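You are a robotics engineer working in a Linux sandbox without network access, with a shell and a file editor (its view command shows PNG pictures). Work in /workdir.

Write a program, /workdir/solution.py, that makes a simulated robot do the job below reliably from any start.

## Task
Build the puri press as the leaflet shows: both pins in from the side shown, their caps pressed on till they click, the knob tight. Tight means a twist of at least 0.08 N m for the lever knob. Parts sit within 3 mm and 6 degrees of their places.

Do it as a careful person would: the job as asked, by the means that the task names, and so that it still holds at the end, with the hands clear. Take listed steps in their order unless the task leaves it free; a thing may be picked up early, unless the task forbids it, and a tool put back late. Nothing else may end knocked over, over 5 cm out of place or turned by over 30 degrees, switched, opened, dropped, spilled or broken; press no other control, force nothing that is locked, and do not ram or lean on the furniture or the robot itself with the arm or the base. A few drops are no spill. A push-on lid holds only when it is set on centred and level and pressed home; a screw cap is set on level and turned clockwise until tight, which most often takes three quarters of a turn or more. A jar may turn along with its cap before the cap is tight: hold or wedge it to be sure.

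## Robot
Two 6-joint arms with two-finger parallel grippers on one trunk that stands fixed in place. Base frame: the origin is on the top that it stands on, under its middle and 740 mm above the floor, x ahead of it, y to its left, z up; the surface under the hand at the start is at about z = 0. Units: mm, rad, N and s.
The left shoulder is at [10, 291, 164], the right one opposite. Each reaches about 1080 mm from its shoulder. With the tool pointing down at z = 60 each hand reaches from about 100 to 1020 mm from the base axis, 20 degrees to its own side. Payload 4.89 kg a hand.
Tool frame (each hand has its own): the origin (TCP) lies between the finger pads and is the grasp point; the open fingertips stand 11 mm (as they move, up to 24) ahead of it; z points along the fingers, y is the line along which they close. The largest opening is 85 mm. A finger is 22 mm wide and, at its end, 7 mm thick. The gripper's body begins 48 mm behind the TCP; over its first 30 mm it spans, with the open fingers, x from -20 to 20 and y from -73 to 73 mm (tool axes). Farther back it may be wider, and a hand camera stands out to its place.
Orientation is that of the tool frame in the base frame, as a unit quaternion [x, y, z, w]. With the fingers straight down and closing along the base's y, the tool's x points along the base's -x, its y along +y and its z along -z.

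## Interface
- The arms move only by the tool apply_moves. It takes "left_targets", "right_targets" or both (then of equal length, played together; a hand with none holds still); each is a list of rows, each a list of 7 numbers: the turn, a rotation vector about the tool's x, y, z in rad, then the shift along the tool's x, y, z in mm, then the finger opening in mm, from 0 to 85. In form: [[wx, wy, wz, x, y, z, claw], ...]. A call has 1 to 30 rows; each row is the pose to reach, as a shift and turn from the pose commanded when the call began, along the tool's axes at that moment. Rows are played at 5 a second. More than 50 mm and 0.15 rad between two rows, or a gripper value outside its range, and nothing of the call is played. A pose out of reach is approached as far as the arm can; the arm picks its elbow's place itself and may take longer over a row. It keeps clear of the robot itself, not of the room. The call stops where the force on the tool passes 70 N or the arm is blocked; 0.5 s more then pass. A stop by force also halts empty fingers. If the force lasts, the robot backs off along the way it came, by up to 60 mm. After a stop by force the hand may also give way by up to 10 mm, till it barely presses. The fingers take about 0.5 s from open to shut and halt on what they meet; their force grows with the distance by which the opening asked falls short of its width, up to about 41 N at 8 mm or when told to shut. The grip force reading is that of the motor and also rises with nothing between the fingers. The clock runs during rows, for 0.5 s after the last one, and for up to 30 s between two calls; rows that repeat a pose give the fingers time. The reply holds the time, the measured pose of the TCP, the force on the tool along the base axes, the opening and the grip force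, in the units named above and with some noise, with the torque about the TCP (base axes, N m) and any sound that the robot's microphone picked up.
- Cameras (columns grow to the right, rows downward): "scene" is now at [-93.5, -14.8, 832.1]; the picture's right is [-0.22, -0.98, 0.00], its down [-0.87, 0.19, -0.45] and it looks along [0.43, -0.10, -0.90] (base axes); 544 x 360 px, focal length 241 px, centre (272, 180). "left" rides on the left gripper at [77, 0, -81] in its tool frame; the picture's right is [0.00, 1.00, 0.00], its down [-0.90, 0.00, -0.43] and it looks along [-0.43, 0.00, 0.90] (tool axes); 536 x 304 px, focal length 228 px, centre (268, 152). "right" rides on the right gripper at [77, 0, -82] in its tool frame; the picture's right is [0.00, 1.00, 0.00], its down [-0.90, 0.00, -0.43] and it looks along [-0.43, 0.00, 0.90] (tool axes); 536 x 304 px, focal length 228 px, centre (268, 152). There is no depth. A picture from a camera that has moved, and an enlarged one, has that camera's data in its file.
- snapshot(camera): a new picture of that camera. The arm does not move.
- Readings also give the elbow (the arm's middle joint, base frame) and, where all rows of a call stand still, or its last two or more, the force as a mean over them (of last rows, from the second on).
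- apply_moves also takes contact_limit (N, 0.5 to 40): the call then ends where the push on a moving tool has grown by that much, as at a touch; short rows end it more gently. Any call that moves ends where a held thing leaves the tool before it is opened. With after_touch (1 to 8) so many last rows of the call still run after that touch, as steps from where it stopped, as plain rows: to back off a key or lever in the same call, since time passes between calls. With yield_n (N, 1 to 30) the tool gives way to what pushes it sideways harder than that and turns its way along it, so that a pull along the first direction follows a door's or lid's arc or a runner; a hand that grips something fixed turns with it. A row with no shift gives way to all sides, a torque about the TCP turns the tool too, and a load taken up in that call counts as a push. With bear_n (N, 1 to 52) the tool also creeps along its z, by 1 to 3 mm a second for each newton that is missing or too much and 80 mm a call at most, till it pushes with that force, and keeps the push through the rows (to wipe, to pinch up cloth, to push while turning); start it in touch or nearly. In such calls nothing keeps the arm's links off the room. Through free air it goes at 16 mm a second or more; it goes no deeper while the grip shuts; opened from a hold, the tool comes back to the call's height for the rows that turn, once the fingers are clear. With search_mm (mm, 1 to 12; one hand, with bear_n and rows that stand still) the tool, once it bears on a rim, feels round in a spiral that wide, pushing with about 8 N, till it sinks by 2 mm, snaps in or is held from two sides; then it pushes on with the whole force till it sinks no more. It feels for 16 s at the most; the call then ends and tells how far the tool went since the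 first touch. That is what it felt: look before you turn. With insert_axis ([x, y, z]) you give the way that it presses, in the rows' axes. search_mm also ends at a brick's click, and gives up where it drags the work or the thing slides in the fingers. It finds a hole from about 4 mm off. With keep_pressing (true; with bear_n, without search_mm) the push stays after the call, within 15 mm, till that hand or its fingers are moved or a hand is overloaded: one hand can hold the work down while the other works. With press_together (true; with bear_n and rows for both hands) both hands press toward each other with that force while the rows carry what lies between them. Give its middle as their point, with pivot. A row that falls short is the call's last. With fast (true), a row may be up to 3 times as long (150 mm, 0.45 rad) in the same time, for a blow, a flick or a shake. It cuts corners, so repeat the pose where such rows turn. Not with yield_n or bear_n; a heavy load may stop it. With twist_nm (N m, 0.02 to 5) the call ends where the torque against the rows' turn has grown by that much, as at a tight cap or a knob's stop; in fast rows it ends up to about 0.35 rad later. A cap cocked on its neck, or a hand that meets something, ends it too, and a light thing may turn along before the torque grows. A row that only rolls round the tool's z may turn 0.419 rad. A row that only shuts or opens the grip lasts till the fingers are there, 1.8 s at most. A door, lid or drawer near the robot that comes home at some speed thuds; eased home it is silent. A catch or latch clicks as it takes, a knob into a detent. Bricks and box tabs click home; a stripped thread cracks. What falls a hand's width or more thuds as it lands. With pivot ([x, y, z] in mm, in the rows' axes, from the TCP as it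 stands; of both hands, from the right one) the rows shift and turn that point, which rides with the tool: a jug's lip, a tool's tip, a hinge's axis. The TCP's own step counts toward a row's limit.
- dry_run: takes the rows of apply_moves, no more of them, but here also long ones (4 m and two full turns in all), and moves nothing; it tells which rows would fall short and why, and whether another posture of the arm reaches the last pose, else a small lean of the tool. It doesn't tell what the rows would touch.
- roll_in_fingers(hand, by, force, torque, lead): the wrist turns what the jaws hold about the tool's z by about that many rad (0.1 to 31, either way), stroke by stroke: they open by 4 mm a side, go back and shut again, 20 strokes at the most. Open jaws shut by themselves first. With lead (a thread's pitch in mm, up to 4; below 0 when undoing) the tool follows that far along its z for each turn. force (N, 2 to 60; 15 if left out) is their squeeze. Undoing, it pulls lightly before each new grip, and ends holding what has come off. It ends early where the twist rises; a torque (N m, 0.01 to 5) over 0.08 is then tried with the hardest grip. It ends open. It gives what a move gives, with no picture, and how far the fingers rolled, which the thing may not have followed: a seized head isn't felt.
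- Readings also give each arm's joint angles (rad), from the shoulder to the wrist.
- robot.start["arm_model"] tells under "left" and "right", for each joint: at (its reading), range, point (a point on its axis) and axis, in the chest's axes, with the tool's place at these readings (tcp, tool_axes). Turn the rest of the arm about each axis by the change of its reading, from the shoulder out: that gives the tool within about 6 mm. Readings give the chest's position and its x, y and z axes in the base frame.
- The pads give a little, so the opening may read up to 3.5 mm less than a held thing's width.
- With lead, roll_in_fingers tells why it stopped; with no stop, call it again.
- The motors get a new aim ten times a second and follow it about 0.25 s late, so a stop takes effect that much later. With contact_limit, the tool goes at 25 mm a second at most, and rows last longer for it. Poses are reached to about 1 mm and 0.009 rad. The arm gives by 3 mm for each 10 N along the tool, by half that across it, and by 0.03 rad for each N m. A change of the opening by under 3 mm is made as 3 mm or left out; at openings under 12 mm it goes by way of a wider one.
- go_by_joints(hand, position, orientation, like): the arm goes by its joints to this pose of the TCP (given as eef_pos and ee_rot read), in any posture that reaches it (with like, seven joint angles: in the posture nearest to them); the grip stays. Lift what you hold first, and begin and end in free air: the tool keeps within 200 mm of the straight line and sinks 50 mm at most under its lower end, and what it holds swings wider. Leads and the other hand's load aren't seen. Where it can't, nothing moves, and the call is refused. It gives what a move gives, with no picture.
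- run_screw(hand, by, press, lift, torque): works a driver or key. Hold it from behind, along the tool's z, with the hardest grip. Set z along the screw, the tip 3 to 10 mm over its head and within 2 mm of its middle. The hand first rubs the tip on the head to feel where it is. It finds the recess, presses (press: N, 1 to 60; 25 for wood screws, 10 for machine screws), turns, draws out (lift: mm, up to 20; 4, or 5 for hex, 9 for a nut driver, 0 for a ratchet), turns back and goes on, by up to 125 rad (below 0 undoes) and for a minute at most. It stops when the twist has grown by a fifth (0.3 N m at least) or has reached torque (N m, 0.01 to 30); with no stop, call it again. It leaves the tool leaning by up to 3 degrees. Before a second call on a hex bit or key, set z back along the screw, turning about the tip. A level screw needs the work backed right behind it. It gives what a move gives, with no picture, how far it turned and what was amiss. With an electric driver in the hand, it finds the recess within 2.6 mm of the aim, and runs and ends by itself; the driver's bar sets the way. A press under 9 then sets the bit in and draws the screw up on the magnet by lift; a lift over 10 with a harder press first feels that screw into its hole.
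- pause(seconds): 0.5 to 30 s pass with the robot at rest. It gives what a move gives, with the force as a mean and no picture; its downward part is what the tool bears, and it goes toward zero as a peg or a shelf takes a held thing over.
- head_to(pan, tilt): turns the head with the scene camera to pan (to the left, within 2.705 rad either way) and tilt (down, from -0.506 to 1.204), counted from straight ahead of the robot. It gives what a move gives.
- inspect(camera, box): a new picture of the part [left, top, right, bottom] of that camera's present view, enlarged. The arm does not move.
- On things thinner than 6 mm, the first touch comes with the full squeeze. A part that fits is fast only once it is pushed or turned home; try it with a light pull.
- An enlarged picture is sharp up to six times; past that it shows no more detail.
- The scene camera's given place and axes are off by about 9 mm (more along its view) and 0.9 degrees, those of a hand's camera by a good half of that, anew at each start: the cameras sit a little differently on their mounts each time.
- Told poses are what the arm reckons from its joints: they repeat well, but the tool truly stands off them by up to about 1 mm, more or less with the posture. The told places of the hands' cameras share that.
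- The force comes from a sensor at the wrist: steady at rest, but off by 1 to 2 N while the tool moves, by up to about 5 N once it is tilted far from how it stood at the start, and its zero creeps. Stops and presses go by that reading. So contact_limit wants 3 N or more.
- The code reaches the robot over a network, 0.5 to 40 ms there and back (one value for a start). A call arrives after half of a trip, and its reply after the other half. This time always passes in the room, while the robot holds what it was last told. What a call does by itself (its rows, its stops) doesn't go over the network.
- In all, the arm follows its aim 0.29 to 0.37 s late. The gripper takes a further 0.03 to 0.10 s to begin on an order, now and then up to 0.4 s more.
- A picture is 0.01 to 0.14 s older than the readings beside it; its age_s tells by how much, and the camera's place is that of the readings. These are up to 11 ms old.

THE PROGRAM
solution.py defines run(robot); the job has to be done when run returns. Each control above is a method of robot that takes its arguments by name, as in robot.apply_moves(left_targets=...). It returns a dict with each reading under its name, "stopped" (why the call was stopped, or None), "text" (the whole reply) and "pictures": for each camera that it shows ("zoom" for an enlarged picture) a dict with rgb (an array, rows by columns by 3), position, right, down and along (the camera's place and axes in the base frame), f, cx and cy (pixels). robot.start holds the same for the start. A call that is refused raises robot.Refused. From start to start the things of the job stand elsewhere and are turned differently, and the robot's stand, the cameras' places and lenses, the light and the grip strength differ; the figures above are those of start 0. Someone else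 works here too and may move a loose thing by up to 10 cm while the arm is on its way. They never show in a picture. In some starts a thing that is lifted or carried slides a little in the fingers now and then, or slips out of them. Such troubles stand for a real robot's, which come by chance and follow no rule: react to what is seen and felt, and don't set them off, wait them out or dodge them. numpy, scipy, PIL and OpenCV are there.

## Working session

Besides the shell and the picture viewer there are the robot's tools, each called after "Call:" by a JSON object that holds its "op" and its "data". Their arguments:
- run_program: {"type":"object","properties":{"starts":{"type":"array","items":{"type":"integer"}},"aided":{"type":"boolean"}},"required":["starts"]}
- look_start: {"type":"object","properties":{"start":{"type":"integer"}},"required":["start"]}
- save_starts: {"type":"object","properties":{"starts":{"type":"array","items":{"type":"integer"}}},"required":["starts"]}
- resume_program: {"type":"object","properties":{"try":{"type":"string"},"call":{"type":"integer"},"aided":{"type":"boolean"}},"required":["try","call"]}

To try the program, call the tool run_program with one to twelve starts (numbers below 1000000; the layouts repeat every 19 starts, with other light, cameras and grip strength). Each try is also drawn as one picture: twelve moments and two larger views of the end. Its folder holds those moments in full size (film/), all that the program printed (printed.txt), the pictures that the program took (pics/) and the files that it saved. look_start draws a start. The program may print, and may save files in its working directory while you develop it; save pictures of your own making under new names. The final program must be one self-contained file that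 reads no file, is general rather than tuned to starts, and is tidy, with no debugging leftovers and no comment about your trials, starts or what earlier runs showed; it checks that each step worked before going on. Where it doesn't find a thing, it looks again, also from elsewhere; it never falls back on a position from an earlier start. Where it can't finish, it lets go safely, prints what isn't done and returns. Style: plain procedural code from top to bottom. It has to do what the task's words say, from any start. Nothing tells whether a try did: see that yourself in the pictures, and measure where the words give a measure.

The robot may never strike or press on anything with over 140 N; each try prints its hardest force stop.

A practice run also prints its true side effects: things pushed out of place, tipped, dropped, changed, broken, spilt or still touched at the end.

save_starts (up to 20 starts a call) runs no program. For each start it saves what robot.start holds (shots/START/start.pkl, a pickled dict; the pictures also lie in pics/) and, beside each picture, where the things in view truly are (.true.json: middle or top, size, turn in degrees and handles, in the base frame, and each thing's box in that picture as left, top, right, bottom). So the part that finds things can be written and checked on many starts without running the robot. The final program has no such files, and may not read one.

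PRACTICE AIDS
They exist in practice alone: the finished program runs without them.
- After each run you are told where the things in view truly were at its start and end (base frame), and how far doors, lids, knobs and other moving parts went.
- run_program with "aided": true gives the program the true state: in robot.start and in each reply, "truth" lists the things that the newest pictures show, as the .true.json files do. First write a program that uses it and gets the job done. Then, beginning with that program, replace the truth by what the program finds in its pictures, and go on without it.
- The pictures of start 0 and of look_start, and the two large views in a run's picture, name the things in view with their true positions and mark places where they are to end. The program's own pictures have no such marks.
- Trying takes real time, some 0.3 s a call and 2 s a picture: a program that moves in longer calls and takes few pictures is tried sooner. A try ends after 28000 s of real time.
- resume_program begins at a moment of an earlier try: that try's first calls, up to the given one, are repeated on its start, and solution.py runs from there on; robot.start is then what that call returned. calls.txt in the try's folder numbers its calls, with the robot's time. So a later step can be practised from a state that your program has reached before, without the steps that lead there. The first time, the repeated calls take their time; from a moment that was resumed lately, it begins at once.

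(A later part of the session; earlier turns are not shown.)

```bash
cd /workdir; cat src/b_fit.py src/c_move.py
```

```text
# ---------------------------------------------------------------- fitting shapes to pictures

SEEN, SURE = 0.42, 0.6          # shares of an outline that have to show in the pictures
LOOSE = [8, 8, 8, 10, 10, 20]   # play of a loose part, in mm and hundredths of a rad


def nudge(x):
    """The small pose for a shift in mm and a turn in hundredths of a rad."""
    return frame(x[:3], turn(x[3:] / 100))


def told(picture):
    axes = np.stack([picture["right"], picture["down"], picture["along"]], 1)
    return frame(picture["position"], Rotation.from_matrix(axes).as_matrix())


def make_view(camera, picture, hands):
    smooth = cv2.GaussianBlur(picture["rgb"].astype(np.float32), (0, 0), 0.6)
    return dict(camera=camera, told=told(picture), f=picture["f"], centre=np.array([picture["cx"], picture["cy"]]),
                rgb=smooth, logs=np.log(smooth + 12), hands=hands, off=np.zeros(6), maps={})


def eye_of(view):
    return view["told"] @ nudge(mount[view["camera"]] + view["off"])


def pixels(view, points):
    q = at(inv(eye_of(view)), points)
    return q[..., :2] / np.maximum(q[..., 2:], 1e-3) * view["f"] + view["centre"]


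def pixels_per_mm(view, point):
    return view["f"] / norm(point - eye_of(view)[:3, 3])


def unhidden(view, name, points):
    """Which points lie in the picture with no hand or other thing in front of them."""
    uv, viewpoint = pixels(view, points), eye_of(view)[:3, 3]
    free = ((uv > 3) & (uv < np.array(view["rgb"].shape[1::-1]) - 3)).all(1)
    for shape, T in view["hands"] + [(SHAPES[kind(n)], T) for n, T in where.items() if n != name]:
        free[free] = ~covered(shape, at(inv(T), points[free]), at(inv(T), viewpoint))
    return free


def traced(view, name, pose):
    """The thing's outline at this pose: points, their pixels and outward directions in the
    picture, and whether each is on the silhouette."""
    points, tangents, out, rim = outline(SHAPES[kind(name)], at(inv(pose), eye_of(view)[:3, 3]))
    uv, ahead, beyond = (pixels(view, at(pose, points + 0.1 * d)) for d in (0, tangents, out))
    across = unit(ahead - uv)[:, ::-1] * [-1, 1]
    return points, uv, across * np.where(((beyond - uv) * across).sum(1) < 0, -1, 1)[:, None], rim


def sample(image, uv):
    uv = (uv - 0.5).astype(np.float32)
    return cv2.remap(image, uv[..., 0], uv[..., 1], cv2.INTER_CUBIC, borderMode=cv2.BORDER_REPLICATE)


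def marks(view, name, pose, span):
    """The picture's edges within span mm of the thing's outline, or None if it hardly shows."""
    points, uv, across, rim = traced(view, name, pose)
    free = unhidden(view, name, at(pose, points))
    if free.sum() < 12:
        return None
    points, uv, across, rim = points[free], uv[free], across[free], rim[free]
    scale = pixels_per_mm(view, middle(name, pose))
    span = np.clip(span * scale, 1.2, 40)
    steps = np.arange(-2 * int(span) - 4, 2 * int(span) + 5) * 0.5
    line, along = uv[:, None] + steps[:, None] * across[:, None], across[:, None, ::-1] * [-1, 1]
    profile = sum(sample(view["rgb"], line + t * along) for t in (-1.5, 0, 1.5)) / 3
    steps, slope = steps[1:-1], norm(profile[:, 2:] - profile[:, :-2], axis=2)
    peak = (slope >= np.roll(slope, 1, 1)) & (slope >= np.roll(slope, -1, 1)) & (abs(steps) <= span)
    merit = peak * slope / (slope + 15) * np.exp(-0.5 * (steps / span) ** 2)
    row, best = np.arange(len(uv)), np.clip(merit.argmax(1), 1, len(steps) - 2)
    a, b, c = (slope[row, best + k] for k in (-1, 0, 1))
    off = steps[best] + np.clip(0.25 * (a - c) / np.minimum(a - 2 * b + c, -1e-6), -0.25, 0.25)
    weight = (merit[row, best] > 0.2) * np.where(rim, 1, 0.5)
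    sharp = peak[row, best] * np.clip(b / 12 - 0.2, 0, 1) * np.exp(-0.5 * (off / max(0.6, 0.35 * scale)) ** 2)
    sides = sample(view["logs"], uv[:, None] + np.array([-1, 1])[:, None] * across[:, None] * max(2, 1.2 * scale))
    tinted = np.clip((sides[:, 0] - sides[:, 1]) @ TINT[kind(name)] / 0.2, -1, 1)
    return dict(points=points, uv=uv + off[:, None] * across, across=across, weight=weight, noise=max(0.4, 0.12 * scale),
                sharp=sharp, tinted=tinted[rim], share=free.mean())


def match(views, name, pose):
    """How much the pictures speak for the pose, and what share of its outline they bear out."""
    seen = [m for m in (marks(view, name, pose, 0.8) for view in views) if m]
    if not seen:
        return -np.inf, 0.0
    sharp, tinted = (np.concatenate([m[key] for m in seen]) for key in ("sharp", "tinted"))
    if kind(name) in ROUND:
        sharp = sharp * np.clip(2.5 * tinted.sum() / max(len(tinted), 1), 0, 1)
    return (sharp - 0.35).sum(), sharp.mean() * min(1, 0.4 + 2 * max(m["share"] for m in seen))


def fit(views, guesses, spans, calibrate=False):
    """Moves the things, and the cameras a little, till the outlines lie on the pictures' edges.
    guesses: name -> (pose, axes, how far it may shift along and turn about these axes)."""
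    names, cameras = list(guesses), sorted({view["camera"] for view in views}) if calibrate else []
    x = np.array([np.zeros(6)] * len(names) + [view["off"] for view in views] + [mount[c] for c in cameras])
    play = np.array([guesses[n][2] for n in names] + [[0.6] * 3 + [0.1] * 3] * len(views)
                    + [[6] * 3 + [1] * 3] * len(cameras), float).ravel()
    poses = {n: guesses[n][0] for n in names}
    for span in spans:
        slopes, errors, weights = [np.zeros((0, x.size))], [[]], [[]]
        for v, view in enumerate(views):
            C = eye_of(view)
            for i, name in enumerate(names):
                m = marks(view, name, poses[name], span)
                if m:
                    points, axes = at(poses[name], m["points"]), guesses[name][1]
                    q = at(inv(C), points)
                    pull = np.c_[m["across"], -(m["across"] * q[:, :2]).sum(1) / q[:, 2]] * view["f"] / q[:, 2:]
                    push, lever = pull @ C[:3, :3].T, points - middle(name, poses[name])
                    J = np.zeros((len(q), *x.shape))
                    J[:, i] = np.c_[push @ axes, np.cross(lever, push) @ axes / 100]
                    J[:, len(names) + v] = -np.c_[pull, np.cross(q, pull) / 100]
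                    if calibrate:
                        J[:, len(names) + len(views) + cameras.index(view["camera"])] = J[:, len(names) + v]
                    slopes.append(J.reshape(len(q), -1) / m["noise"])
                    errors.append(((m["uv"] - pixels(view, points)) * m["across"]).sum(1) / m["noise"])
                    weights.append(m["weight"] / 4)
        J, error, weight, step = np.vstack(slopes), np.concatenate(errors), np.concatenate(weights), np.zeros(x.size)
        for tolerance in np.array([5, 5, 2, 1, 1, 1]) * max(1, 3 * span):
            w = weight / (1 + ((error - J @ step) / tolerance) ** 2)
            step = np.linalg.solve(J.T @ (J * w[:, None]) + np.diag(play ** -2), J.T @ (w * error) - x.ravel() / play ** 2)
        x = x + step.reshape(x.shape)
        for name, change in zip(names, x):
            pose, axes, _ = guesses[name]
            about = frame(middle(name, pose), axes)
            poses[name] = about @ nudge(change) @ inv(about) @ pose
        for view, off in zip(views, x[len(names):]):
            view["off"] = off
        mount.update(zip(cameras, x[len(names) + len(views):]))
    return poses


def edge_maps(view, what, shrink):
    """For creases and for silhouettes, and for 16 directions: how like such an edge each spot
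    of the shrunken picture is."""
    if (what, shrink) not in view["maps"]:
        rgb, logs = (cv2.resize(view[key], None, fx=shrink, fy=shrink, interpolation=cv2.INTER_AREA) for key in ("rgb", "logs"))
        (dx, dy), (tx, ty) = (np.gradient(image, axis=(1, 0)) for image in (rgb, logs @ np.float32(TINT[what])))
        xx, xy, yy = (dx * dx).sum(2), (dx * dy).sum(2), (dy * dy).sum(2)
        maps, part = np.zeros((2, 16, *xx.shape), np.float32), 0.5 if TINT[what] == GREY else 0.75
        for k in range(16):
            cos, sin = float(np.cos(k * np.pi / 8)), float(np.sin(k * np.pi / 8))
            across = np.maximum(cos * cos * xx + 2 * cos * sin * xy + sin * sin * yy, 0)
            slope = np.maximum(np.sqrt(across) - np.sqrt(np.maximum(xx + yy - across, 0)), 0)
            edge, tint = slope / (slope + 10), np.clip(-(cos * tx + sin * ty) / 0.1, -1, 1)
            for rim, raw in enumerate((0.5 * edge, (1 - part) * edge + part * tint)):
                maps[rim, k, 1:-1, 1:-1] = cv2.GaussianBlur(cv2.dilate(raw, np.ones((3, 3))), (0, 0), 0.8)[1:-1, 1:-1]
        view["maps"][what, shrink] = maps
    return view["maps"][what, shrink]


def sweep(view, name, turns, places, slack):
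    """A score for each turn of the thing and each place of its middle, blurred by slack mm."""
    centre, C, mid = places.mean(0), eye_of(view), MIDDLE[kind(name)]
    shrink = min(1, 2 ** (round(2 * np.log2(1.5 / (slack * pixels_per_mm(view, centre)))) / 2))
    maps, ahead, scores = edge_maps(view, kind(name), shrink), at(inv(C), places).astype(np.float32), []
    rows, columns = maps.shape[2:]
    for R in turns:
        pose = frame(centre - R @ mid, R)
        points, _, across, rim = traced(view, name, pose)
        some = np.flatnonzero(unhidden(view, name, at(pose, points)) | (np.ptp(places, axis=0).max() > 40))
        if len(some) < 12:
            scores.append(np.zeros(len(places)))
            continue
        some = some[np.linspace(0, len(some) - 1, 90 if len(places) > 999 else 300).astype(int)]
        way = np.rint(np.arctan2(across[some, 1], across[some, 0]) * 8 / np.pi).astype(int) % 16
        q = ((points[some] - mid) @ R.T @ C[:3, :3]).astype(np.float32)
        zoom = np.float32(view["f"] * shrink) / np.maximum(ahead[:, 2:] + q[:, 2], 1)
        u, v = (np.clip((ahead[:, k, None] + q[:, k]) * zoom + np.float32(view["centre"][k] * shrink),
                        0, size - 1).astype(np.int32) for k, size in enumerate((columns, rows)))
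        scores.append(maps.take(((rim[some] * 16 + way) * rows + v) * columns + u).mean(1))
    return np.array(scores)


def peaks(views, name, turns, places, slack, count):
    """The likeliest (score, pose) from a sweep, each at another place."""
    scores, found = sum(sweep(view, name, turns, places, slack) for view in views), []
    for _ in range(count):
        t, p = np.unravel_index(scores.argmax(), scores.shape)
        found.append((scores[t, p], frame(places[p] - turns[t] @ MIDDLE[kind(name)], turns[t])))
        scores[:, norm(places - places[p], axis=1) < 4 * slack] = -1
    return found


def lattice(reach, step):
    return np.stack(np.meshgrid(*(np.arange(-(r // step), r // step + 1) * step for r in reach)), -1).reshape(-1, len(reach))


def home_in(views, name, pose, axes, play, reach):
    """Closes in on a pose that is right to within reach mm: first by ever finer sweeps, along
    and about those of the axes that have play, then by fitting."""
    size, play, slack = SPREAD[kind(name)], np.array(play), max(reach / 5, 0.9)
    views, arc = [dict(view) for view in views], min(2 * reach * (2 if kind(name) == "cap" else 1) / size, 1.6)
    while reach > 1.5:
        places = middle(name, pose) + lattice(reach * (play[:3] > 2), slack) @ axes.T
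        turns = turn(lattice([arc], max(slack / size, arc / 10)) * axes[:, play[3:].argmax()]) @ pose[:3, :3]
        pose = peaks(views, name, turns, places, slack, 1)[0][1]
        reach, arc, slack = 1.3 * slack, 1.3 * max(slack / size, arc / 10), slack / 2
    pose = fit(views, {name: (pose, axes, play)}, [2, 1.4, 1, 0.7])[name]
    return (*match(views, name, pose), pose)


def best(results):
    return max(results, key=lambda result: result[0], default=(0, 0.0, None))


def rough(views, name, centre, reach, floors, count):
    """Likely poses of a thing that lies within reach (x, y) of centre, on one of the floors."""
    what = kind(name)
    slack = np.clip(SPREAD[what] / 20, 2, 8)
    grid = lattice(reach, 1.3 * slack) + centre[:2]
    grid = np.vstack([np.c_[grid, np.full(len(grid), floor + 10.0)] for floor in floors])
    if what in ROUND:
        coloured = np.zeros(len(grid), bool)
        for view in views:
            colour = view["logs"] @ TINT[what]
            colour = cv2.dilate(colour, np.ones((9, 9))) - np.median(colour)
            shows = unhidden(view, name, grid + 10 * EZ) & unhidden(view, name, grid)
            u, v = pixels(view, grid[shows]).astype(int).T
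            coloured[shows] |= colour[v, u] > 0.12
        grid = grid[coloured]
    for other in where:
        if other != name and what in ROUND and TINT[kind(other)] == TINT[what]:
            grid = grid[gap(SHAPES[kind(other)], at(inv(where[other]), grid * [1, 1, 0] + middle(other) * EZ)) > 6]
    found = []
    for lie, height in RESTS[what] if len(grid) else []:
        steps = 1 if what in ROUND and not lie[1] else 2 * int(max(1.6 * SPREAD[what] / slack, 10))
        yaws = np.linspace(-0.3, 0.3, 15) if what == "leaflet" else np.arange(steps) * 2 * np.pi / steps
        found += peaks(views, name, turn(np.outer(yaws, EZ)) @ turn(lie), grid + (height - 10) * EZ, slack, count)
    found.sort(key=lambda item: -item[0])
    return [pose for score, pose in found if score > 0.7 * found[0][0]], slack


def either_way(name, pose):
    """The pose, and the same turned end for end."""
    about = frame(middle(name, pose))
    return [pose] if name == "leaflet" else [pose, about @ frame(R=turn(np.pi * EZ)) @ inv(about) @ pose]


def spot(views, name, centre, reach, floors=(BOARD,), count=1):
    """The pose of a thing that lies near centre, and its match."""
    play, results = {"leaflet": [8, 8, 0.5, 0.1, 0.1, 10], "base": [8, 8, 8, 1, 1, 10]}.get(name, LOOSE), []
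    for floor in floors:
        guesses, slack = rough(views, name, centre, reach, [floor], count)
        results += [home_in(views, name, pose, np.eye(3), play, 3 + 1.5 * slack)
                    for guess in guesses for pose in either_way(name, guess)]
        if best(results)[1] > SURE:
            break
    return best(results)[2], best(results)[1]


# ---------------------------------------------------------------- moving

class Setback(Exception):
    """A step didn't go as it should."""


def tool(hand):
    reading = link["reading"]
    return frame(reading[hand + "_eef_pos"], Rotation.from_quat(reading[hand + "_ee_rot"]).as_matrix())


def opening(hand):
    return link["reading"][hand + "_opening"]


def force(hand):
    return np.array(link["reading"][hand + "_contact_force"])


def hand_shape(hand):
    return gripper(round(opening(hand))), tool(hand)


def take_note(reply):
    """Keeps the reading after a move and follows what is carried. Tells why the move stopped."""
    link["reading"] = reply
    link["heard"] += str(reply.get("heard", ""))
    for name, load in list(held.items()):
        where[name] = tool(load["hand"]) @ load["pose"]
        if opening(load["hand"]) < 3 or "left the tool" in (reply["stopped"] or ""):
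            del held[name]
            raise Setback(f"the {name} slipped out of the fingers")
    return reply["stopped"]


def easy_yaw(hand, T):
    """The yaw of the tool at which the wrist is in the middle of its range."""
    reach = at(T, -142 * EZ) - link["robot"].start["arm_model"][hand]["point"][0]
    return np.arctan2(reach[1], reach[0]) + SIDE[hand] * np.arcsin(min(133 / norm(reach[:2]), 1))


def unfold(hand, T):
    """A tool pose as place, lean and yaw, with the yaw inside the wrist's range."""
    lean, easy = swing(-EZ, T[:3, 2]), easy_yaw(hand, T)
    yaw = rotvec(turn(-lean) @ T[:3, :3] @ DOWN)[2]
    return np.r_[T[:3, 3], lean, easy + (yaw - easy + np.pi) % (2 * np.pi) - np.pi]


def steps(hand, goals, stride=45.0, twist=0.135):
    """Poses that lead the tool from where it is through the goals."""
    poses, here = [], unfold(hand, tool(hand))
    for goal in goals:
        way = unfold(hand, goal) - here
        count = int(max(norm(way[:3]) / stride, (norm(way[3:6]) + abs(way[6])) / twist)) + 1
        poses += [frame(v[:3], turn(v[3:6]) @ turn(v[6] * EZ) @ DOWN)
                  for v in np.linspace(here, here + way, count + 1)[1:]]
        here = here + way
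    return poses


def rows(hand, start, poses):
    return [[*rotvec(T[:3, :3]).tolist(), *T[:3, 3].tolist(), float(claw[hand])] for T in inv(start) @ np.array(poses)]


def play(plans, **options):
    """Takes the hands through their poses. Tells why that stopped early, if it did."""
    starts = {hand: tool(hand) for hand in plans}
    for first in range(0, max(map(len, plans.values())), 22):
        targets = {}
        for hand, poses in plans.items():
            part = poses[first:first + 22]
            targets[hand + "_targets"], starts[hand] = rows(hand, starts[hand], part), part[-1]
        stopped = take_note(link["robot"].apply_moves(**targets, **options))
        if stopped:
            return stopped
    return None


def move(hand, *goals, stride=45.0):
    if play({hand: steps(hand, goals, stride) + [goals[-1]]}) or norm((tool(hand) - goals[-1])[:3, 3]) > 6:
        raise Setback(f"the {hand} hand didn't get where it was sent")


def settle(hand, goal):
    """Corrects till the tool reads the goal closely."""
    for _ in range(3):
        if norm((tool(hand) - goal)[:3, 3]) > 0.35 or norm((tool(hand) - goal)[:3, :3]) > 0.008:
            move(hand, goal, stride=10)


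def feel(hand, goal, limit, stride=2.0):
    """Moves toward the goal till the push has grown by limit N. Tells how far it stayed short."""
    start = tool(hand)
    play({hand: steps(hand, [goal], stride)}, contact_limit=limit)
    return (goal - tool(hand))[:3, 3] @ unit((goal - start)[:3, 3])


def shift(hand, by, stride=15.0):
    play({hand: steps(hand, [moved(tool(hand), by)], stride)})


def set_fingers(hand, width):
    if claw[hand] != width:
        claw[hand] = width
        play({hand: [tool(hand)] * 3})


def reaches(hand, goals):
    for stride, twist in ((120, 0.4), (500, 1.0)):
        poses = steps(hand, goals, stride, twist)
        if len(poses) <= 30:
            break
    try:
        reply = link["robot"].dry_run(**{hand + "_targets": rows(hand, tool(hand), poses)})
    except link["robot"].Refused:
        return False
    return not any("fall short" in key for key in reply)


def room(shape, T, skip=()):
    """The least distance of the shape at this pose from the things that lie about."""
    least = 60.0
    for name, pose in where.items():
        if name not in skip and name not in held:
            if name == "leaflet" or gap(shape, at(inv(T), [middle(name)]))[0] < SPREAD[kind(name)] + least:
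                least = min(least, apart(shape, T, SHAPES[kind(name)], pose))
    return least


def clearance(hand, T):
    """The least distance of the hand and its load from the board, the things and the other hand."""
    bodies = [(hand_shape(hand)[0], T)]
    bodies += [(SHAPES[kind(name)], T @ load["pose"]) for name, load in held.items() if load["hand"] == hand]
    others = [hand_shape(OTHER[hand])] if norm((T - tool(OTHER[hand]))[:3, 3]) < 450 else []
    return min(min([room(shape, pose), at(pose, dots(shape))[:, 2].min() - BOARD]
                   + [apart(shape, pose, *other) for other in others]) for shape, pose in bodies)


def hub(hand, T, height=200):
    """A place in front of the robot where the hand can turn freely."""
    return frame([320, 190 * SIDE[hand], height], T[:3, :3])


def route(hand, goal):
    """Waypoints to the goal that keep clear of everything, or None."""
    start = tool(hand)
    ends = [(T[:3, 3], clearance(hand, T)) for T in (start, goal)]
    choices = [[]]
    for height in (170, 260, 360):
        up, over = (moved(T, max(height - T[2, 3], 0) * EZ) for T in (start, goal))
        turning = [hub(hand, start, height), hub(hand, goal, height)]
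        choices += [[up], [over], [up, over], turning, [up, *turning, over]]
    for via in choices:
        if all(clearance(hand, T) > min([25] + [free - 1.5 + 0.1 * norm(T[:3, 3] - end) for end, free in ends])
               for T in steps(hand, via + [goal], 30, 0.2)) and reaches(hand, via + [goal]):
            return via + [goal]
    return None


def travel(hand, goal):
    if norm(tool(hand) - goal) > 3:
        way = route(hand, goal)
        if not way:
            raise Setback(f"the {hand} hand has no clear way")
        move(hand, *way)


def go_home(*hands):
    for hand in hands:
        travel(hand, frame([340, 480 * SIDE[hand], 300], DOWN))
```

```bash
cd /workdir; cat src/d_find.py src/z_dev.py
```

```text
# ---------------------------------------------------------------- looking and finding

def camera_at(camera, T=None):
    """Where a hand's camera is when its tool has this pose."""
    if camera in SIDE:
        return (tool(camera) if T is None else T) @ lens[camera]["place"] @ nudge(mount[camera])
    return lens[camera]["place"] @ nudge(mount[camera])


def look(camera, point, radius):
    """A picture enlarged to show about that radius round the point."""
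    centre, f, q = lens[camera]["centre"], lens[camera]["f"], at(inv(camera_at(camera)), point)
    half = centre / np.clip(centre[1] * norm(q) / (f * radius), 1, 6)
    aim = np.clip(q[:2] / max(q[2], 1) * f + centre, half, 2 * centre - half)
    reply = link["robot"].inspect(camera=camera, box=np.r_[aim - half, aim + half].tolist())
    return make_view(camera, reply["pictures"]["zoom"], [hand_shape(hand) for hand in SIDE])


def lookout(hand, point, bearing, slant, distance, *names):
    """Brings the hand's camera to look at the point from about that distance, along that
    bearing and that slant from straight down, with little of the named things hidden."""
    set_fingers(hand, 85)
    targets = {name: at(where[name], dots(SHAPES[kind(name)])) for name in names if name in where}
    targets = {name: p[np.argsort(norm(p - point, axis=1))[:200:5]] for name, p in targets.items()} or {"": point[None]}
    screens = {n: (SHAPES[kind(n)], T) for n, T in where.items() if norm(middle(n) - point) < SPREAD[kind(n)] + 120}
    screens["hand"] = hand_shape(OTHER[hand])
    place, options = lens[hand]["place"], []
    for veer in np.arange(-8, 9) * 0.35:
        for steeper, off, farther in ((0, -0.1, 0), (0, 0.3, 0), (0, 0.3, 70), (0.3, -0.1, 0), (-0.2, -0.25, 70)):
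            R = turn((bearing + veer) * EZ) @ turn((0.445 + off + steeper - slant) * EY) @ DOWN
            ray = R @ place[:3, :3] @ [0, np.sin(off), np.cos(off)]
            viewpoint = point - (distance + farther) * ray
            hidden = sum(np.any([covered(shape, at(inv(T), points), at(inv(T), viewpoint))
                                 for other, (shape, T) in screens.items() if other != name], 0).mean()
                         for name, points in targets.items())
            cost = abs(veer) + abs(steeper) + 0.5 * abs(off) + farther / 400 + 2 * hidden
            options.append((cost, frame(viewpoint - R @ place[:3, 3], R)))
    for _, T in sorted(options, key=lambda option: option[0]):
        if norm(tool(hand) - T) < 5:
            return
        if T[2, 3] > 100 and clearance(hand, T) > 30 and reaches(hand, [T]):
            way = route(hand, T)
            if way:
                return move(hand, *way)
    raise Setback(f"the {hand} camera has nowhere to look from")


def place_base(pose):
    """Takes the base, with all that is built on it, to be at this pose."""
    change = pose @ inv(where["base"])
    for name in ["base"] + built:
        where[name] = change @ where[name]


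def find_leaflet(view, base):
    pose, share = spot([view], "leaflet", base[:3, 3] + 190 * EX, (150, 280), count=2)
    if share < SEEN:
        raise Setback("the leaflet isn't to be seen")
    where["leaflet"] = pose


def calibrate(attempt):
    """Finds the base and the leaflet, and works out from several views of the base how the
    cameras sit on their mounts."""
    where.clear()
    mount.update({camera: np.zeros(6) for camera in mount})
    take_note(link["robot"].head_to(pan=0.15 * np.sin(2.0 * attempt), tilt=1.1))
    picture = link["robot"].snapshot(camera="scene")["pictures"]["scene"]
    lens["scene"]["place"] = told(picture)
    wide = make_view("scene", picture, [hand_shape(hand) for hand in SIDE])
    views = [look("scene", np.array([350, 0, 20]), 280)]
    guess, _ = spot(views, "base", np.array([330, 0, 20]), (220, 330), count=2 + attempt)
    find_leaflet(wide, guess)
    point = middle("base", guess)
    for hand, side in SIDE.items():
        for bearing, slant, distance, radius in ((0, 0.3, 250, 130), (-1.57, 0.8, 230, 100), (1.57, 0.35, 220, 100)):
            lookout(hand, point, side * bearing + 0.2 * attempt, slant, distance)
            views.append(look(hand, point, radius))
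        go_home(hand)
    alone = [spot([view], "base", point, (45, 45))[0] for view in views]
    guess = frame([*np.mean(alone, 0)[:2, 3], BOARD], turn(rotvec(alone[1][:3, :3]) * EZ))
    for view, pose in zip(views, alone):
        off = inv(view["told"]) @ guess @ inv(pose) @ eye_of(view)
        view["off"] = np.r_[off[:3, 3], 100 * rotvec(off[:3, :3])]
    play = [10, 10, 1, 0.1, 0.1, 5]
    where.update(fit(views, {"base": (guess, np.eye(3), play)}, [1.5, 1, 1, 0.6, 0.6, 0.5], calibrate=True))
    if min(match([view], "base", where["base"])[1] for view in views) < SEEN:
        raise Setback("the views of the base don't agree")
    find_leaflet(wide, where["base"])


def overview(veer=0.0):
    """Wide pictures of the work place from both hands and from the head."""
    centre, views = middle("base"), []
    for hand, side in SIDE.items():
        lookout(hand, centre + 170 * side * EY, -side * veer, 0.1 + 0.4 * min(veer, 1), 400)
        views.append(look(hand, centre + 170 * side * EY, 400))
        go_home(hand)
    return views + [look("scene", centre + 40 * EX, 260)]


def take_stock():
    """Finds where all loose parts roughly lie."""
    loose = [name for name in STEPS if name not in built and name not in held]
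    for name in loose:
        where.pop(name, None)
    views = overview()
    for name in loose:
        pose, share = spot(views, name, middle("base") + 40 * EX, WORK_PLACE, (BOARD, 0), count=2)
        if share > 0.7 * SEEN:
            where[name] = pose


def identify(views, name, point, reach):
    """Whether the pictures show the thing where it should be, or else within reach of the point."""
    results = []
    if name in where:
        floors = [middle(name)[2] - RESTS[kind(name)][0][1]] if middle(name)[2] > 40 else []
        results += [home_in(views, name, pose, np.eye(3), LOOSE, 6) for pose in either_way(name, where[name])]
    else:
        floors = [PLATE_TOP] if norm((point - middle("base"))[:2]) < 120 else []
    if best(results)[1] < SURE + 0.1:
        pose, _ = spot(views, name, point, (reach, reach), [BOARD, 0] + floors)
        results += [(*match(views, name, pose), pose)] if pose is not None else []
    _, share, pose = best(results)
    if share > SEEN:
        where[name] = pose
    return share > SEEN


def nearer_hand(point):
    return "left" if point[1] > middle("base")[1] else "right"


def study(name, point):
    """Looks closely for the thing from two sides. Gives the pictures if it is there."""
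    hand, radius, views = nearer_hand(point), SPREAD[kind(name)] + 20, []
    go_home(OTHER[hand])
    for bearing in (SIDE[hand] * 1.3, -SIDE[hand] * 0.8):
        lookout(hand, point, bearing, 0.55, 200 + radius / 2, name)
        views.append(look(hand, point, radius))
    return views if identify(views, name, point, 25) else None


def locate(name):
    """Finds a loose part exactly, and searches for it if it isn't where it was."""
    views = name in where and study(name, middle(name))
    for veer in (0.0, 1.0, 2.2):
        if not views:
            where.pop(name, None)
            floors = (BOARD, 0, PLATE_TOP)
            guesses, _ = rough(overview(veer), name, middle("base") + 40 * EX, WORK_PLACE, floors, 2)
            for guess in guesses[:3]:
                views = views or study(name, middle(name, guess))
    if not views:
        raise Setback(f"the {name} isn't to be found")
    return views


def find_base():
    """Searches for the base after it has been moved."""
    for veer in (0.0, 1.0):
        pose, share = spot(overview(veer), "base", middle("base"), (130, 130), count=2)
        if share > 0.7 * SEEN:
            return place_base(pose)
    raise Setback("the base isn't to be found")




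# ================================================================ development wrappers
import time as _time, pickle as _pickle
np.set_printoptions(precision=2, suppress=True, linewidth=200)
_D = dict(n=0, t0=_time.time(), truth={}, depth=0, dry=0, keep=[])
def _log(*a):
    with open('log.txt', 'a') as f:
        print(f"{link.get('reading',{}).get('clock',0):6.1f} {_time.time()-_D['t0']:5.0f}", '  '*_D['depth'], *a, file=f)
def _ps(n, T):
    return 'None' if T is None else f"{middle(n,T).round(1)} z{T[:3,2].round(2)} yaw{np.degrees(np.arctan2(T[1,0],T[0,0])):.1f}"
def _draw(views, poses, txt):
    ims = []
    for view in views[-3:]:
        im = np.ascontiguousarray(view['raw']).copy()
        for n, T in poses.items():
            if T is None: continue
            P, uv, ac, rim = traced(view, n, T); fr = unhidden(view, n, at(T, P))
            for p, k in zip(uv[fr], rim[fr]): cv2.circle(im, (int(p[0]*16-8), int(p[1]*16-8)), 9, (0,255,0) if k else (255,0,255), -1, cv2.LINE_AA, 4)
        cv2.putText(im, f"{_D['n']} {view['camera']} {txt}", (3, 12), 0, 0.42, (255,255,0), 1, cv2.LINE_AA)
        ims.append(cv2.resize(im, (536, 304)))
    cv2.imwrite(f"d{_D['n']:03d}.jpg", np.hstack(ims)[:, :, ::-1], [1, 88]); _D['n'] += 1
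    return f"d{_D['n']-1:03d}"
def _wrap(name, before=None, after=None):
    f = globals()[name]
    def g(*a, **k):
        if before: _log(name, before(*a, **k)); _D['depth'] += 1
        try: r = f(*a, **k)
        except Setback as e:
            _log('!!', name, e); raise
        finally:
            if before: _D['depth'] -= 1
        if after:
            t = after(r, *a, **k)
            if t is not None: _log('<' + name, t)
        return r
    globals()[name] = g
def _mv(r, camera, picture, hands):
    r['hs'] = [(round(opening(h)), tool(h)) for h in SIDE]; r['raw'] = picture['rgb']; _D['keep'].append(r); del _D['keep'][:-8]
    for v in _D['keep'][:-3]: v['maps'].clear()
def _note(r, reply):
    odd = [f"{k}: {str(v)[:150]}" for k, v in reply.items() if 'reach' in k or k == 'heard']
    if r or odd: return f"{str(r)[:60]} {odd} FL{force('left')} FR{force('right')}"
def _meas(r, name, point, radius):
    V = _D['keep'][-2:]; ns = [STEPS[name][0], name]
    T = inv(goal(name)) @ where[name]
    s = f"{name} rel {T[:3,3]} rot {rotvec(T[:3,:3]) if kind(name) not in ROUND else T[:3,2]} base {where['base'][:3,3]} {np.degrees(rotvec(where['base'][:3,:3])[2]):.2f} sh {np.array([[match([v],n,where[n])[1] for v in V] for n in ns]).ravel()} off {np.abs([v['off'][:3] for v in V]).max():.2f}"
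    if name in held:
        D = held[name]['pose'] @ inv(held[name]['grip']['pose']); s += f" inhand {(held[name]['pose']-held[name]['grip']['pose'])[:3,3]} {rotvec(D[:3,:3])[1]:.3f}"
    return s + ' ' + _draw(V, {n: where[n] for n in ns}, 'measure ' + name)
def _ident(r, views, name, point, reach):
    return f"{name} {r} {_ps(name, where.get(name))} sh {np.array([match([v],name,where[name])[1] for v in views]) if name in where else ''} " + _draw(views, {name: where.get(name)}, 'identify ' + name)
def _stock(r):
    V = _D['keep'][-3:]
    return _draw(V, where, 'stock') + ''.join(f"\n        {n} {_ps(n,T)} {match(V,n,T)[1]:.2f}" for n, T in where.items())
def _dry(r, *a): _D['dry'] += 1
def _tp(T): return None if T is None else f"{T[:3,3].round()} z{T[:3,2].round(2)} x{T[:3,0].round(2)}"
import copy as _copy
def _dumping(name, count):
    f = globals()[name]
    def g(*a, **k):
        state = _copy.deepcopy(dict(where=where, mount=mount, held=held, built=built, reading={k: v for k, v in link['reading'].items() if k[:4] in ('left', 'righ')}))
        try: return f(*a, **k)
        finally:
            V = a[0] if name == 'identify' else _D['keep'][-count:]
            state.update(call=name, args=a[1:] if name == 'identify' else a, views=[dict(camera=v['camera'], told=v['told'], f=v['f'], centre=v['centre'], png=cv2.imencode('.jpg', v['raw'], [1, 97])[1], hands=v['hs']) for v in V])
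            _pickle.dump(state, open(f"s{_D['n']:03d}.pkl", 'wb'))
    globals()[name] = g
_dumping('measure', 2); _dumping('identify', 0); _dumping('take_stock', 3)
_measure = measure
def measure(name, point, radius):
    try: return _measure(name, point, radius)
    except Setback:
        _log('measure failed', _draw(_D['keep'][-2:], {n: where[n] for n in (STEPS[name][0], name)}, 'FAILED ' + name)); raise
_wrap('settle', after=lambda r, h, g: f"{h} {(tool(h)-g)[:3,3]} {norm((tool(h)-g)[:3,:3]):.3f}")
_wrap('make_view', after=_mv); _wrap('take_note', after=_note); _wrap('measure', after=_meas); _wrap('identify', after=_ident)
_wrap('take_stock', after=_stock); _wrap('reaches', after=_dry)
_wrap('calibrate', before=lambda a: a, after=lambda r, a: f"{_ps('base', where['base'])} L{mount['left']} R{mount['right']} sh {np.array([match([v],'base',where['base'])[1] for v in _D['keep'][-7:]])}")
_wrap('build', before=lambda n: n.upper())
_wrap('lookout', after=lambda r, h, *a: f"{h} {_tp(tool(h))} dry {_D['dry']}")
_wrap('plan_pick', after=lambda r, n: f"{r[0]} {_tp(r[2])} rest {_tp(r[3])} dry {_D['dry']}")
_wrap('pick_up', after=lambda r, h, *a: f"opening {opening(h)} grip {link['reading'][h+'_grasp_force']}")
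_wrap('feel', after=lambda r, h, *a: f"{h} short {r:.1f} F{force(h)}")
_wrap('lower', after=lambda r, h, *a: f"{h} height {r:.1f} F{force(h)}")
_wrap('brace', after=lambda r, h, *a: f"{h} {_tp(tool(h))} dry {_D['dry']}")
_wrap('squeeze', after=lambda r: f"{r} FL{force('left')} FR{force('right')}")
_wrap('put_down', before=lambda n, T: n); _wrap('line_up', before=lambda n, a: n); _wrap('check', before=lambda n: n)
_wrap('overview', before=lambda *a: a)
_run = run
def run(robot):
    try: _run(robot)
    except Exception:
        import traceback; _log(traceback.format_exc()); raise
    _log('end')
```

```bash
cd /workdir; cat src/e_job.py
```

```text
# ---------------------------------------------------------------- picking up and putting down

# name: what it goes onto, its pose there, and how far before that it is lined up
STEPS = {
    "plate": ("base", frame([0, 0, 20]), 26),
    "far pin": ("base", frame([93.2, LUG, 31], turn(-np.pi / 2 * EX)), 59),
    "far cap": ("base", frame([93.2, -LUG, 30], turn(np.pi / 2 * EX)), 16),
    "lever": ("base", frame([-93.2, 0, 54.2]), 26),
    "near pin": ("base", frame([-93.2, LUG, 54.2], turn(-np.pi / 2 * EX)), 59),
    "near cap": ("base", frame([-93.2, -LUG, 53.2], turn(np.pi / 2 * EX)), 16),
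    "knob": ("lever", frame([205.4, 0, 8]), 17),
}
# Ways to hold a part: the point between the pads, the roll about the part's x that puts the
# pads on it, its width there, and how far the fingertips reach past the point.
HOLDS = {
    "plate": [((15, 0, 17), 0, 18, 8)],
    "lever": [((x, 0, 0), 0, 16, 5) for x in (80, 105, 130, 160)],
    "pin": [((0, 0, 13), 0, 16, 5)],
    "cap": [((0, 0, 13), 0, 18, 5), ((0, 0, 8), np.pi / 2, 16, 4)],
    "knob": [((0, 0, 17), 0, 31, 8)],
}
# The end of a part that the hand's own camera is best on.
CAMERA_SIDE = {"plate": EX, "lever": -EX, "pin": EZ, "cap": EZ, "knob": 0 * EZ}
PIN_SHORT = 5       # a pin is let go this far out; it is pushed home together with its cap


def goal(name):
    return where[STEPS[name][0]] @ STEPS[name][1]


def miss(name):
    """How far the part is from its place: across its way in, along it, and in angle."""
    T = inv(goal(name)) @ where[name]
    if kind(name) in ROUND:
        return norm(T[:2, 3]), T[2, 3], norm(swing(EZ, T[:3, 2]))
    return norm(T[:2, 3]), T[2, 3], norm(rotvec(T[:3, :3]))


def started(name):
    """Whether a pin is in its hole, a cap on its pin, or the knob on its stud."""
    across, along, angle = miss(name)
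    return kind(name) in ROUND and across < 3.5 and angle < 0.25 and -4 < along < STEPS[name][2] - 5.5


def grips(name):
    """The grips on a part, each with its pose in the tool frame and whether it suits the building."""
    what = kind(name)
    for rank, (point, roll, width, depth) in enumerate(HOLDS[what]):
        if what not in ROUND:
            turns = [(pitch, flip) for pitch in (14, 15, 16, 17, 18) for flip in (0, np.pi)]
        else:
            turns = [(pitch, 0) for pitch in ([0] if roll else range(-15, 17))]
        for pitch, flip in turns:
            R = turn(pitch * np.pi / 16 * EY) @ turn(flip * EZ) @ turn(roll * EX)
            suits = {"knob": pitch == 16, "cap": pitch in (8, 9), "pin": 6 <= abs(pitch) <= 9}.get(what, True)
            yield dict(pose=frame((fingertip(width) - depth) * EZ, R) @ frame(-np.array(point)), width=width,
                       suits=suits and not roll, cost=0.1 * rank + 0.15 * (R[0] @ CAMERA_SIDE[what] < -0.1))


def stances(name, pose, grip):
    """The tool poses that hold the part at this pose with this grip, the most upright first."""
    spins, back = [0.0], inv(grip["pose"])
    if kind(name) in ROUND:
        spins = np.arctan2(-pose[2, 1], -pose[2, 0]) - np.arctan2(back[1, 2], back[0, 2]) + np.arange(20) * np.pi / 10
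    poses = [pose @ frame(R=turn(spin * EZ)) @ back for spin in spins]
    return sorted((T for T in poses if T[2, 2] < -0.45 and abs(T[2, 1]) < 0.4), key=lambda T: T[2, 2])


def strain(hand, T):
    return 1 + T[2, 2] + 0.5 * abs(T[2, 1]) + 0.02 * abs(unfold(hand, T)[6] - easy_yaw(hand, T))


def above(T):
    """Where the tool comes from to take or leave a thing at this pose."""
    return moved(T, 10 * EZ - 40 * T[:3, 2])


def workable(hand, name, grip, T, floor, also=()):
    """Whether the hand has the room and the reach to hold the part with the tool at this pose."""
    shapes = [gripper(grip["width"] + more) for more in (0, 12)]
    return (at(T, dots(shapes[0]))[:, 2].min() > floor + 1
            and all(room(shape, pose, [name]) > 0.8 for shape in shapes for pose in (T, (T + above(T)) / 2))
            and reaches(hand, [hub(hand, T), above(T), T, moved(T, 10 * EZ), *also]))


def pick_options(hand, name):
    options = [(grip["cost"] + strain(hand, T), grip, T) for grip in grips(name) for T in stances(name, where[name], grip)]
    return sorted(options, key=lambda option: option[0])


def floor_under(name):
    return min(at(where[name], dots(SHAPES[kind(name)]))[:, 2].min() - 1, BOARD)


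def build_stance(hand, name, grip):
    """The tool pose in which the hand puts the part on with this grip, or None."""
    place = goal(name) @ frame(PIN_SHORT * EZ * (kind(name) == "pin"))
    for T in sorted(stances(name, place, grip), key=lambda T: strain(hand, T))[:8]:
        if workable(hand, name, grip, T, BOARD, [moved(T, STEPS[name][2] * place[:3, 2])]):
            return T
    return None


def rest_stance(hand, name, grip, rests):
    """The tool pose in which the hand lays the part on a free spot in one of these ways, or None."""
    spots = link["free spot"] + np.c_[lattice((45, 45), 22.5), np.zeros(25)]
    crowd = [gap(SHAPES[kind(n)], at(inv(T), spots)) for n, T in where.items() if n != name]
    free = spots[np.argmax(np.minimum(np.min(crowd, 0), 70) - 0.1 * norm(spots - link["free spot"], axis=1))]
    options = []
    for rank, (lie, _) in enumerate(rests):
        for yaw in np.arange(4) * np.pi / 2:
            R = turn(yaw * EZ) @ turn(lie)
            pose = frame(free - R @ MIDDLE[kind(name)], R)
            pose[2, 3] += free[2] + 0.7 - at(pose, dots(SHAPES[kind(name)]))[:, 2].min()
            askew = 1 - R[:, 2] @ goal(name)[:3, 2]
            options += [(rank + 0.2 * askew + strain(hand, T), T) for T in stances(name, pose, grip)]
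    options.sort(key=lambda option: option[0])
    return next((T for _, T in options[:8] if workable(hand, name, grip, T, free[2])), None)


def plan_pick(name):
    """The hand, grip and tool pose to pick the part up with, and where to lay it down again
    if it can't be built in with any grip that it offers now."""
    nearer, floor = nearer_hand(middle(name)), floor_under(name)
    builder = {"pin": "left", "cap": "right"}.get(kind(name), nearer)
    go_home(OTHER[builder])
    for _, grip, T in pick_options(builder, name):
        if grip["suits"] and workable(builder, name, grip, T, floor):
            if started(name) or build_stance(builder, name, grip) is not None:
                return builder, grip, T, None
    rests = RESTS[kind(name)]
    now = np.argmin([norm(turn(lie)[2] - where[name][2, :3]) if kind(name) not in ROUND
                     else abs(turn(lie)[2, 2] - where[name][2, 2]) for lie, _ in rests])
    for hand in (nearer, OTHER[nearer]):
        go_home(OTHER[hand])
        for _, grip, T in pick_options(hand, name):
            if workable(hand, name, grip, T, floor):
                rest = rest_stance(hand, name, grip, rests[:max(now, 1)])
                if rest is not None:
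                    return hand, grip, T, rest
    raise Setback(f"no hand can get at the {name}")


def pick_up(hand, name, grip, T, views):
    """Takes a last look from close above, grips the part and lifts it."""
    planned, in_place = where[name], started(name)
    set_fingers(hand, grip["width"] + 14)
    travel(hand, above(T))
    view = look(hand, middle(name), SPREAD[kind(name)] + 12)
    if not identify(views + [view], name, middle(name), 10) or match([view], name, where[name])[1] < 0.7 * SEEN:
        raise Setback(f"the {name} isn't where it was")
    options = stances(name, where[name], grip)
    new = min(options, key=lambda option: norm(option[:3, :3] - T[:3, :3]), default=None)
    if new is None or norm((new - T)[:3, :3]) > 0.4 or norm(middle(name) - middle(name, planned)) > 8:
        raise Setback(f"the {name} lies otherwise than it seemed")
    T = with_spin(name, where[name], grip["pose"], T)
    move(hand, above(T), moved(T, -28 * T[:3, 2]))
    short = feel(hand, T, 6, 3)
    if short > 4:
        shift(hand, above(T)[:3, 3] - T[:3, 3])
        raise Setback(f"the fingers met something on their way to the {name}")
    if short > 0.8:
        shift(hand, -1.5 * T[:3, 2])
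    set_fingers(hand, 0)
    if not -4.5 < opening(hand) - grip["width"] < 2.5:
        let_go(hand, grip["width"])
        raise Setback(f"the fingers didn't close on the {name}")
    pose = grip["pose"].copy()
    pose[:3, 3] += (inv(tool(hand)) @ T)[:3, 3] * [1, 0, 1]
    held[name] = dict(hand=hand, grip=grip, pose=pose)
    where[name] = tool(hand) @ pose
    if not in_place:
        move(hand, moved(tool(hand), 10 * EZ), above(tool(hand)), stride=12)


def with_spin(name, pose, in_hand, like):
    """The tool pose that has the part at this pose; for a round part, the one most like the given one."""
    if kind(name) in ROUND:
        R = pose[:3, :3].T @ like[:3, :3] @ in_hand[:3, :3]
        pose = pose @ frame(R=turn(np.arctan2(R[1, 0] - R[0, 1], R[0, 0] + R[1, 1]) * EZ))
    return pose @ inv(in_hand)


def let_go(hand, width):
    for name in [name for name, load in held.items() if load["hand"] == hand]:
        del held[name]
    set_fingers(hand, width + 12)
    move(hand, above(tool(hand)), stride=15)


def lower(hand, T, beyond):
    """Lowers the load till it touches. Tells how far above T that was."""
    feel(hand, moved(T, -beyond * EZ), 3.5, 1.5)
    return (tool(hand) - T)[2, 3]


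def put_down(name, T):
    hand, width = held[name]["hand"], held[name]["grip"]["width"]
    travel(hand, above(T))
    move(hand, moved(T, 10 * EZ), stride=15)
    lower(hand, T, 15)
    let_go(hand, width)


def fetch(name):
    """Gets the part into a hand with a grip that suits the building."""
    for _ in range(4):
        views = locate(name)
        hand, grip, T, rest = plan_pick(name)
        pick_up(hand, name, grip, T, views)
        if rest is None:
            return
        put_down(name, rest)
    raise Setback(f"the {name} won't lie right")


# ---------------------------------------------------------------- building

def joint(name):
    """The point at which the part meets the base."""
    return at(goal(name), [93.2, 0, 11] if name == "plate" else [0, 0, 0])


def track(views, name, axes, play, reach):
    """The pose of a thing that has most likely not moved, and its match."""
    results = [home_in(views, name, where[name], axes, play, 0)]
    if results[0][1] < SURE + 0.1:
        evidence, share, pose = home_in(views, name, where[name], axes, 3 * np.array(play), reach)
        results.append((evidence - 3 - 0.2 * abs(evidence), share, pose))
    return best(results)[2], best(results)[1]


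def measure(name, point, radius):
    """Fits the part and what it goes onto to a picture from each hand."""
    views, under = [look(hand, point, radius) for hand in SIDE], STEPS[name][0]
    guesses = {under: (np.eye(3), [1.5, 1.5, 0.8, 0.2, 0.2, 1]), name: (np.eye(3), [2, 2, 2, 3, 3, 3])}
    if name in held:
        guesses[name] = (tool(held[name]["hand"])[:3, :3], [3, 0.6, 3, 0.5, 8, 0.5])
    for thing, (axes, play) in guesses.items():
        pose, share = track(views, thing, axes, play, 8)
        if share < 0.7 * SEEN:
            raise Setback(f"the {thing} isn't to be seen where it should be")
        guesses[thing] = (pose, axes, play)
    poses = fit(views, guesses, [1, 0.7, 0.5])
    place_base(poses.get("base", where["base"]))
    where.update(poses)
    if name in held:
        held[name]["pose"] = inv(tool(held[name]["hand"])) @ where[name]


def aim(name, before=0.0):
    """The tool pose that has the held part so far before its place, as the things stand now."""
    return with_spin(name, goal(name) @ frame(before * EZ), held[name]["pose"], tool(held[name]["hand"]))


def watch(hand, name, attempt):
    """Brings the free hand to where its camera sees the part go on."""
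    outward = np.sign((joint(name) - middle("base"))[0])
    bearing = -SIDE[hand] * (np.pi / 2 + outward * (0.35, -0.35, 0.7, 0)[attempt % 4])
    lookout(hand, joint(name), bearing, 0.85, 290, name, STEPS[name][0])


def line_up(name, attempt):
    """Brings the held part in front of its place and corrects till both cameras see it in line."""
    hand, lead, small = held[name]["hand"], STEPS[name][2], kind(name) in ROUND
    go_home(OTHER[hand])
    T = build_stance(hand, name, held[name]["grip"])
    if T is None:
        raise Setback(f"the {name} can't be brought to its place")
    travel(hand, moved(T, 50 * EZ))
    watch(OTHER[hand], name, attempt)
    measure(name, joint(name) + 25 * EZ, 65 if small else 100)
    move(hand, moved(aim(name, lead), (tool(hand) - aim(name, lead))[2, 3] * EZ), aim(name, lead), stride=20)
    for _ in range(4):
        measure(name, joint(name) + min(lead / 2, 15) * goal(name)[:3, 2], 45 if small else 60)
        tip = at(inv(goal(name)), joint(name)) - lead * EZ
        off = at(inv(goal(name)) @ where[name], tip) - tip
        settle(hand, aim(name, lead))
        if norm(off[:2]) < 1.2:
            return
    raise Setback(f"the {name} won't line up")


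def withdraw(name):
    hand = held[name]["hand"]
    shift(hand, (STEPS[name][2] - miss(name)[1]) * goal(name)[:3, 2], 8)
    raise Setback(f"the {name} caught on its way in")


def lay_on(name):
    hand = held[name]["hand"]
    if lower(hand, aim(name), 3) > 2.5:
        withdraw(name)
    let_go(hand, held[name]["grip"]["width"])


def push_pin(name):
    hand = held[name]["hand"]
    if feel(hand, aim(name, PIN_SHORT), 6) > 3:
        withdraw(name)
    let_go(hand, held[name]["grip"]["width"])


def brace(hand, point):
    """Brings the shut fingertips against the point on the hinge's line, from the hand's own side."""
    axes, side = where["base"][:3, :3], SIDE[hand]
    set_fingers(hand, 0)
    for lean in (0, 0.3, -0.3, 0.55):
        for tilt in (0.4, 0.55, 0.3, 0.15):
            for facing in (1, -1):
                R = axes @ turn(lean * EY) @ turn(-side * tilt * EX) @ turn(-facing * side * np.pi / 2 * EZ) @ DOWN
                T = frame(point - R @ [-11 * facing, 0, fingertip(0) - 2], R)
                before, beyond = (moved(T, side * d * axes[:, 1]) for d in (8, -PIN_SHORT - 5))
                high = moved(before, 40 * EZ)
                if (clearance(hand, before) > 2 and apart(gripper(0), beyond, *hand_shape(OTHER[hand])) > 14
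                        and reaches(hand, [high, before, beyond]) and route(hand, high)):
                    travel(hand, high)
                    move(hand, before, stride=15)
                    return feel(hand, beyond, 3.5, 1.2)
    raise Setback(f"the {hand} hand can't get behind the hinge")


def squeeze():
    """Closes both hands in along the hinge till the cap clicks, and eases off again."""
    axis, link["heard"], done = where["base"][:3, 1], "", 0.0
    before = force("left")
    while "snap" not in link["heard"] and done < 12 and (force("left") - before) @ axis < 30:
        play({hand: [moved(tool(hand), -1.2 * side * axis)] * 2 for hand, side in SIDE.items()})
        done += 1.2
    push = np.clip((force("left") - before) @ axis, 0, 40)
    play({hand: [moved(tool(hand), 0.15 * push * side * axis)] * 2 for hand, side in SIDE.items()})
    return "snap" in link["heard"]


def press_cap(name):
    """The left fingertips back the pin's head while the right hand presses the cap on."""
    axis, width = where["base"][:3, 1], held[name]["grip"]["width"]
    try:
        brace("left", at(where[name.replace("cap", "pin")], 16 * EZ))
        if feel("right", aim(name), 4, 1.2) > 8.5:
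            withdraw(name)
        clicked = squeeze()
        let_go("right", width)
        if not clicked:
            brace("right", at(goal(name), 20 * EZ))
            clicked = squeeze()
            shift("right", 40 * EZ - 6 * axis)
    finally:
        if norm(tool("left")[:3, 3] - joint(name)) < 130:
            move("left", moved(tool("left"), 6 * axis), moved(tool("left"), 8 * axis + 45 * EZ), stride=15)
    if not clicked:
        raise Setback(f"the {name} didn't click")


def screw_knob(name):
    hand, grip = held[name]["hand"], held[name]["grip"]
    if lower(hand, aim(name), 0) > 10.3:
        withdraw(name)
    del held[name]
    set_fingers(hand, 42)
    settle(hand, with_spin(name, goal(name) @ frame(7 * EZ), grip["pose"], tool(hand)))
    for _ in range(6):
        stopped = take_note(link["robot"].roll_in_fingers(hand=hand, by=15, force=15, torque=0.15, lead=1.25))
        claw[hand] = round(opening(hand))
        if stopped:
            break
    where[name] = goal(name)
    let_go(hand, 34)
    if "torque asked for" not in (stopped or ""):
        raise Setback("the knob didn't come tight")


def check(name):
    """Looks whether the part sits on its place."""
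    measure(name, joint(name), 90 if kind(name) not in ROUND else 50)
    across, along, angle = miss(name)
    if across > 2.5 or angle > 0.09 or abs(along) > (PIN_SHORT + 5 if kind(name) == "pin" else 2.5):
        raise Setback(f"the {name} doesn't sit right")


def build(name):
    """Puts one part on; after a setback it looks round and tries again."""
    put_on = {"pin": push_pin, "cap": press_cap, "knob": screw_knob}.get(kind(name), lay_on)
    for attempt in range(6):
        try:
            if name not in held:
                fetch(name)
            hand = held[name]["hand"]
            if not started(name):
                line_up(name, attempt)
            put_on(name)
            watch(OTHER[hand], name, attempt)
            check(name)
            built.append(name)
            return
        except Setback as setback:
            print(f"Setback: {setback}.")
            if "base" in str(setback):
                find_base()
    raise Setback(f"the {name} can't be put on")


def run(robot):
    link.update(robot=robot, reading=robot.start, heard="")
    for camera, picture in robot.start["pictures"].items():
        place = inv(tool(camera)) @ told(picture) if camera in SIDE else told(picture)
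        lens[camera] = dict(place=place, f=picture["f"], centre=np.array([picture["cx"], picture["cy"]]))
        mount[camera] = np.zeros(6)
    claw.update(left=85, right=85)
    try:
        for hand, side in SIDE.items():
            high = frame([*tool(hand)[:2, 3], max(tool(hand)[2, 3], 370)], tool(hand)[:3, :3])
            move(hand, high, frame([340, 480 * side, 370], DOWN))
        go_home(*SIDE)
        calibrate(0)
        take_stock()
        link["free spot"] = middle("plate") * [1, 1, 0] + BOARD * EZ
        for name in STEPS:
            build(name)
        print("The press is built.")
    except Setback as setback:
        print(f"Stopped: {setback}. Not done: {', '.join(name for name in STEPS if name not in built)}.")
    go_home(*SIDE)
```

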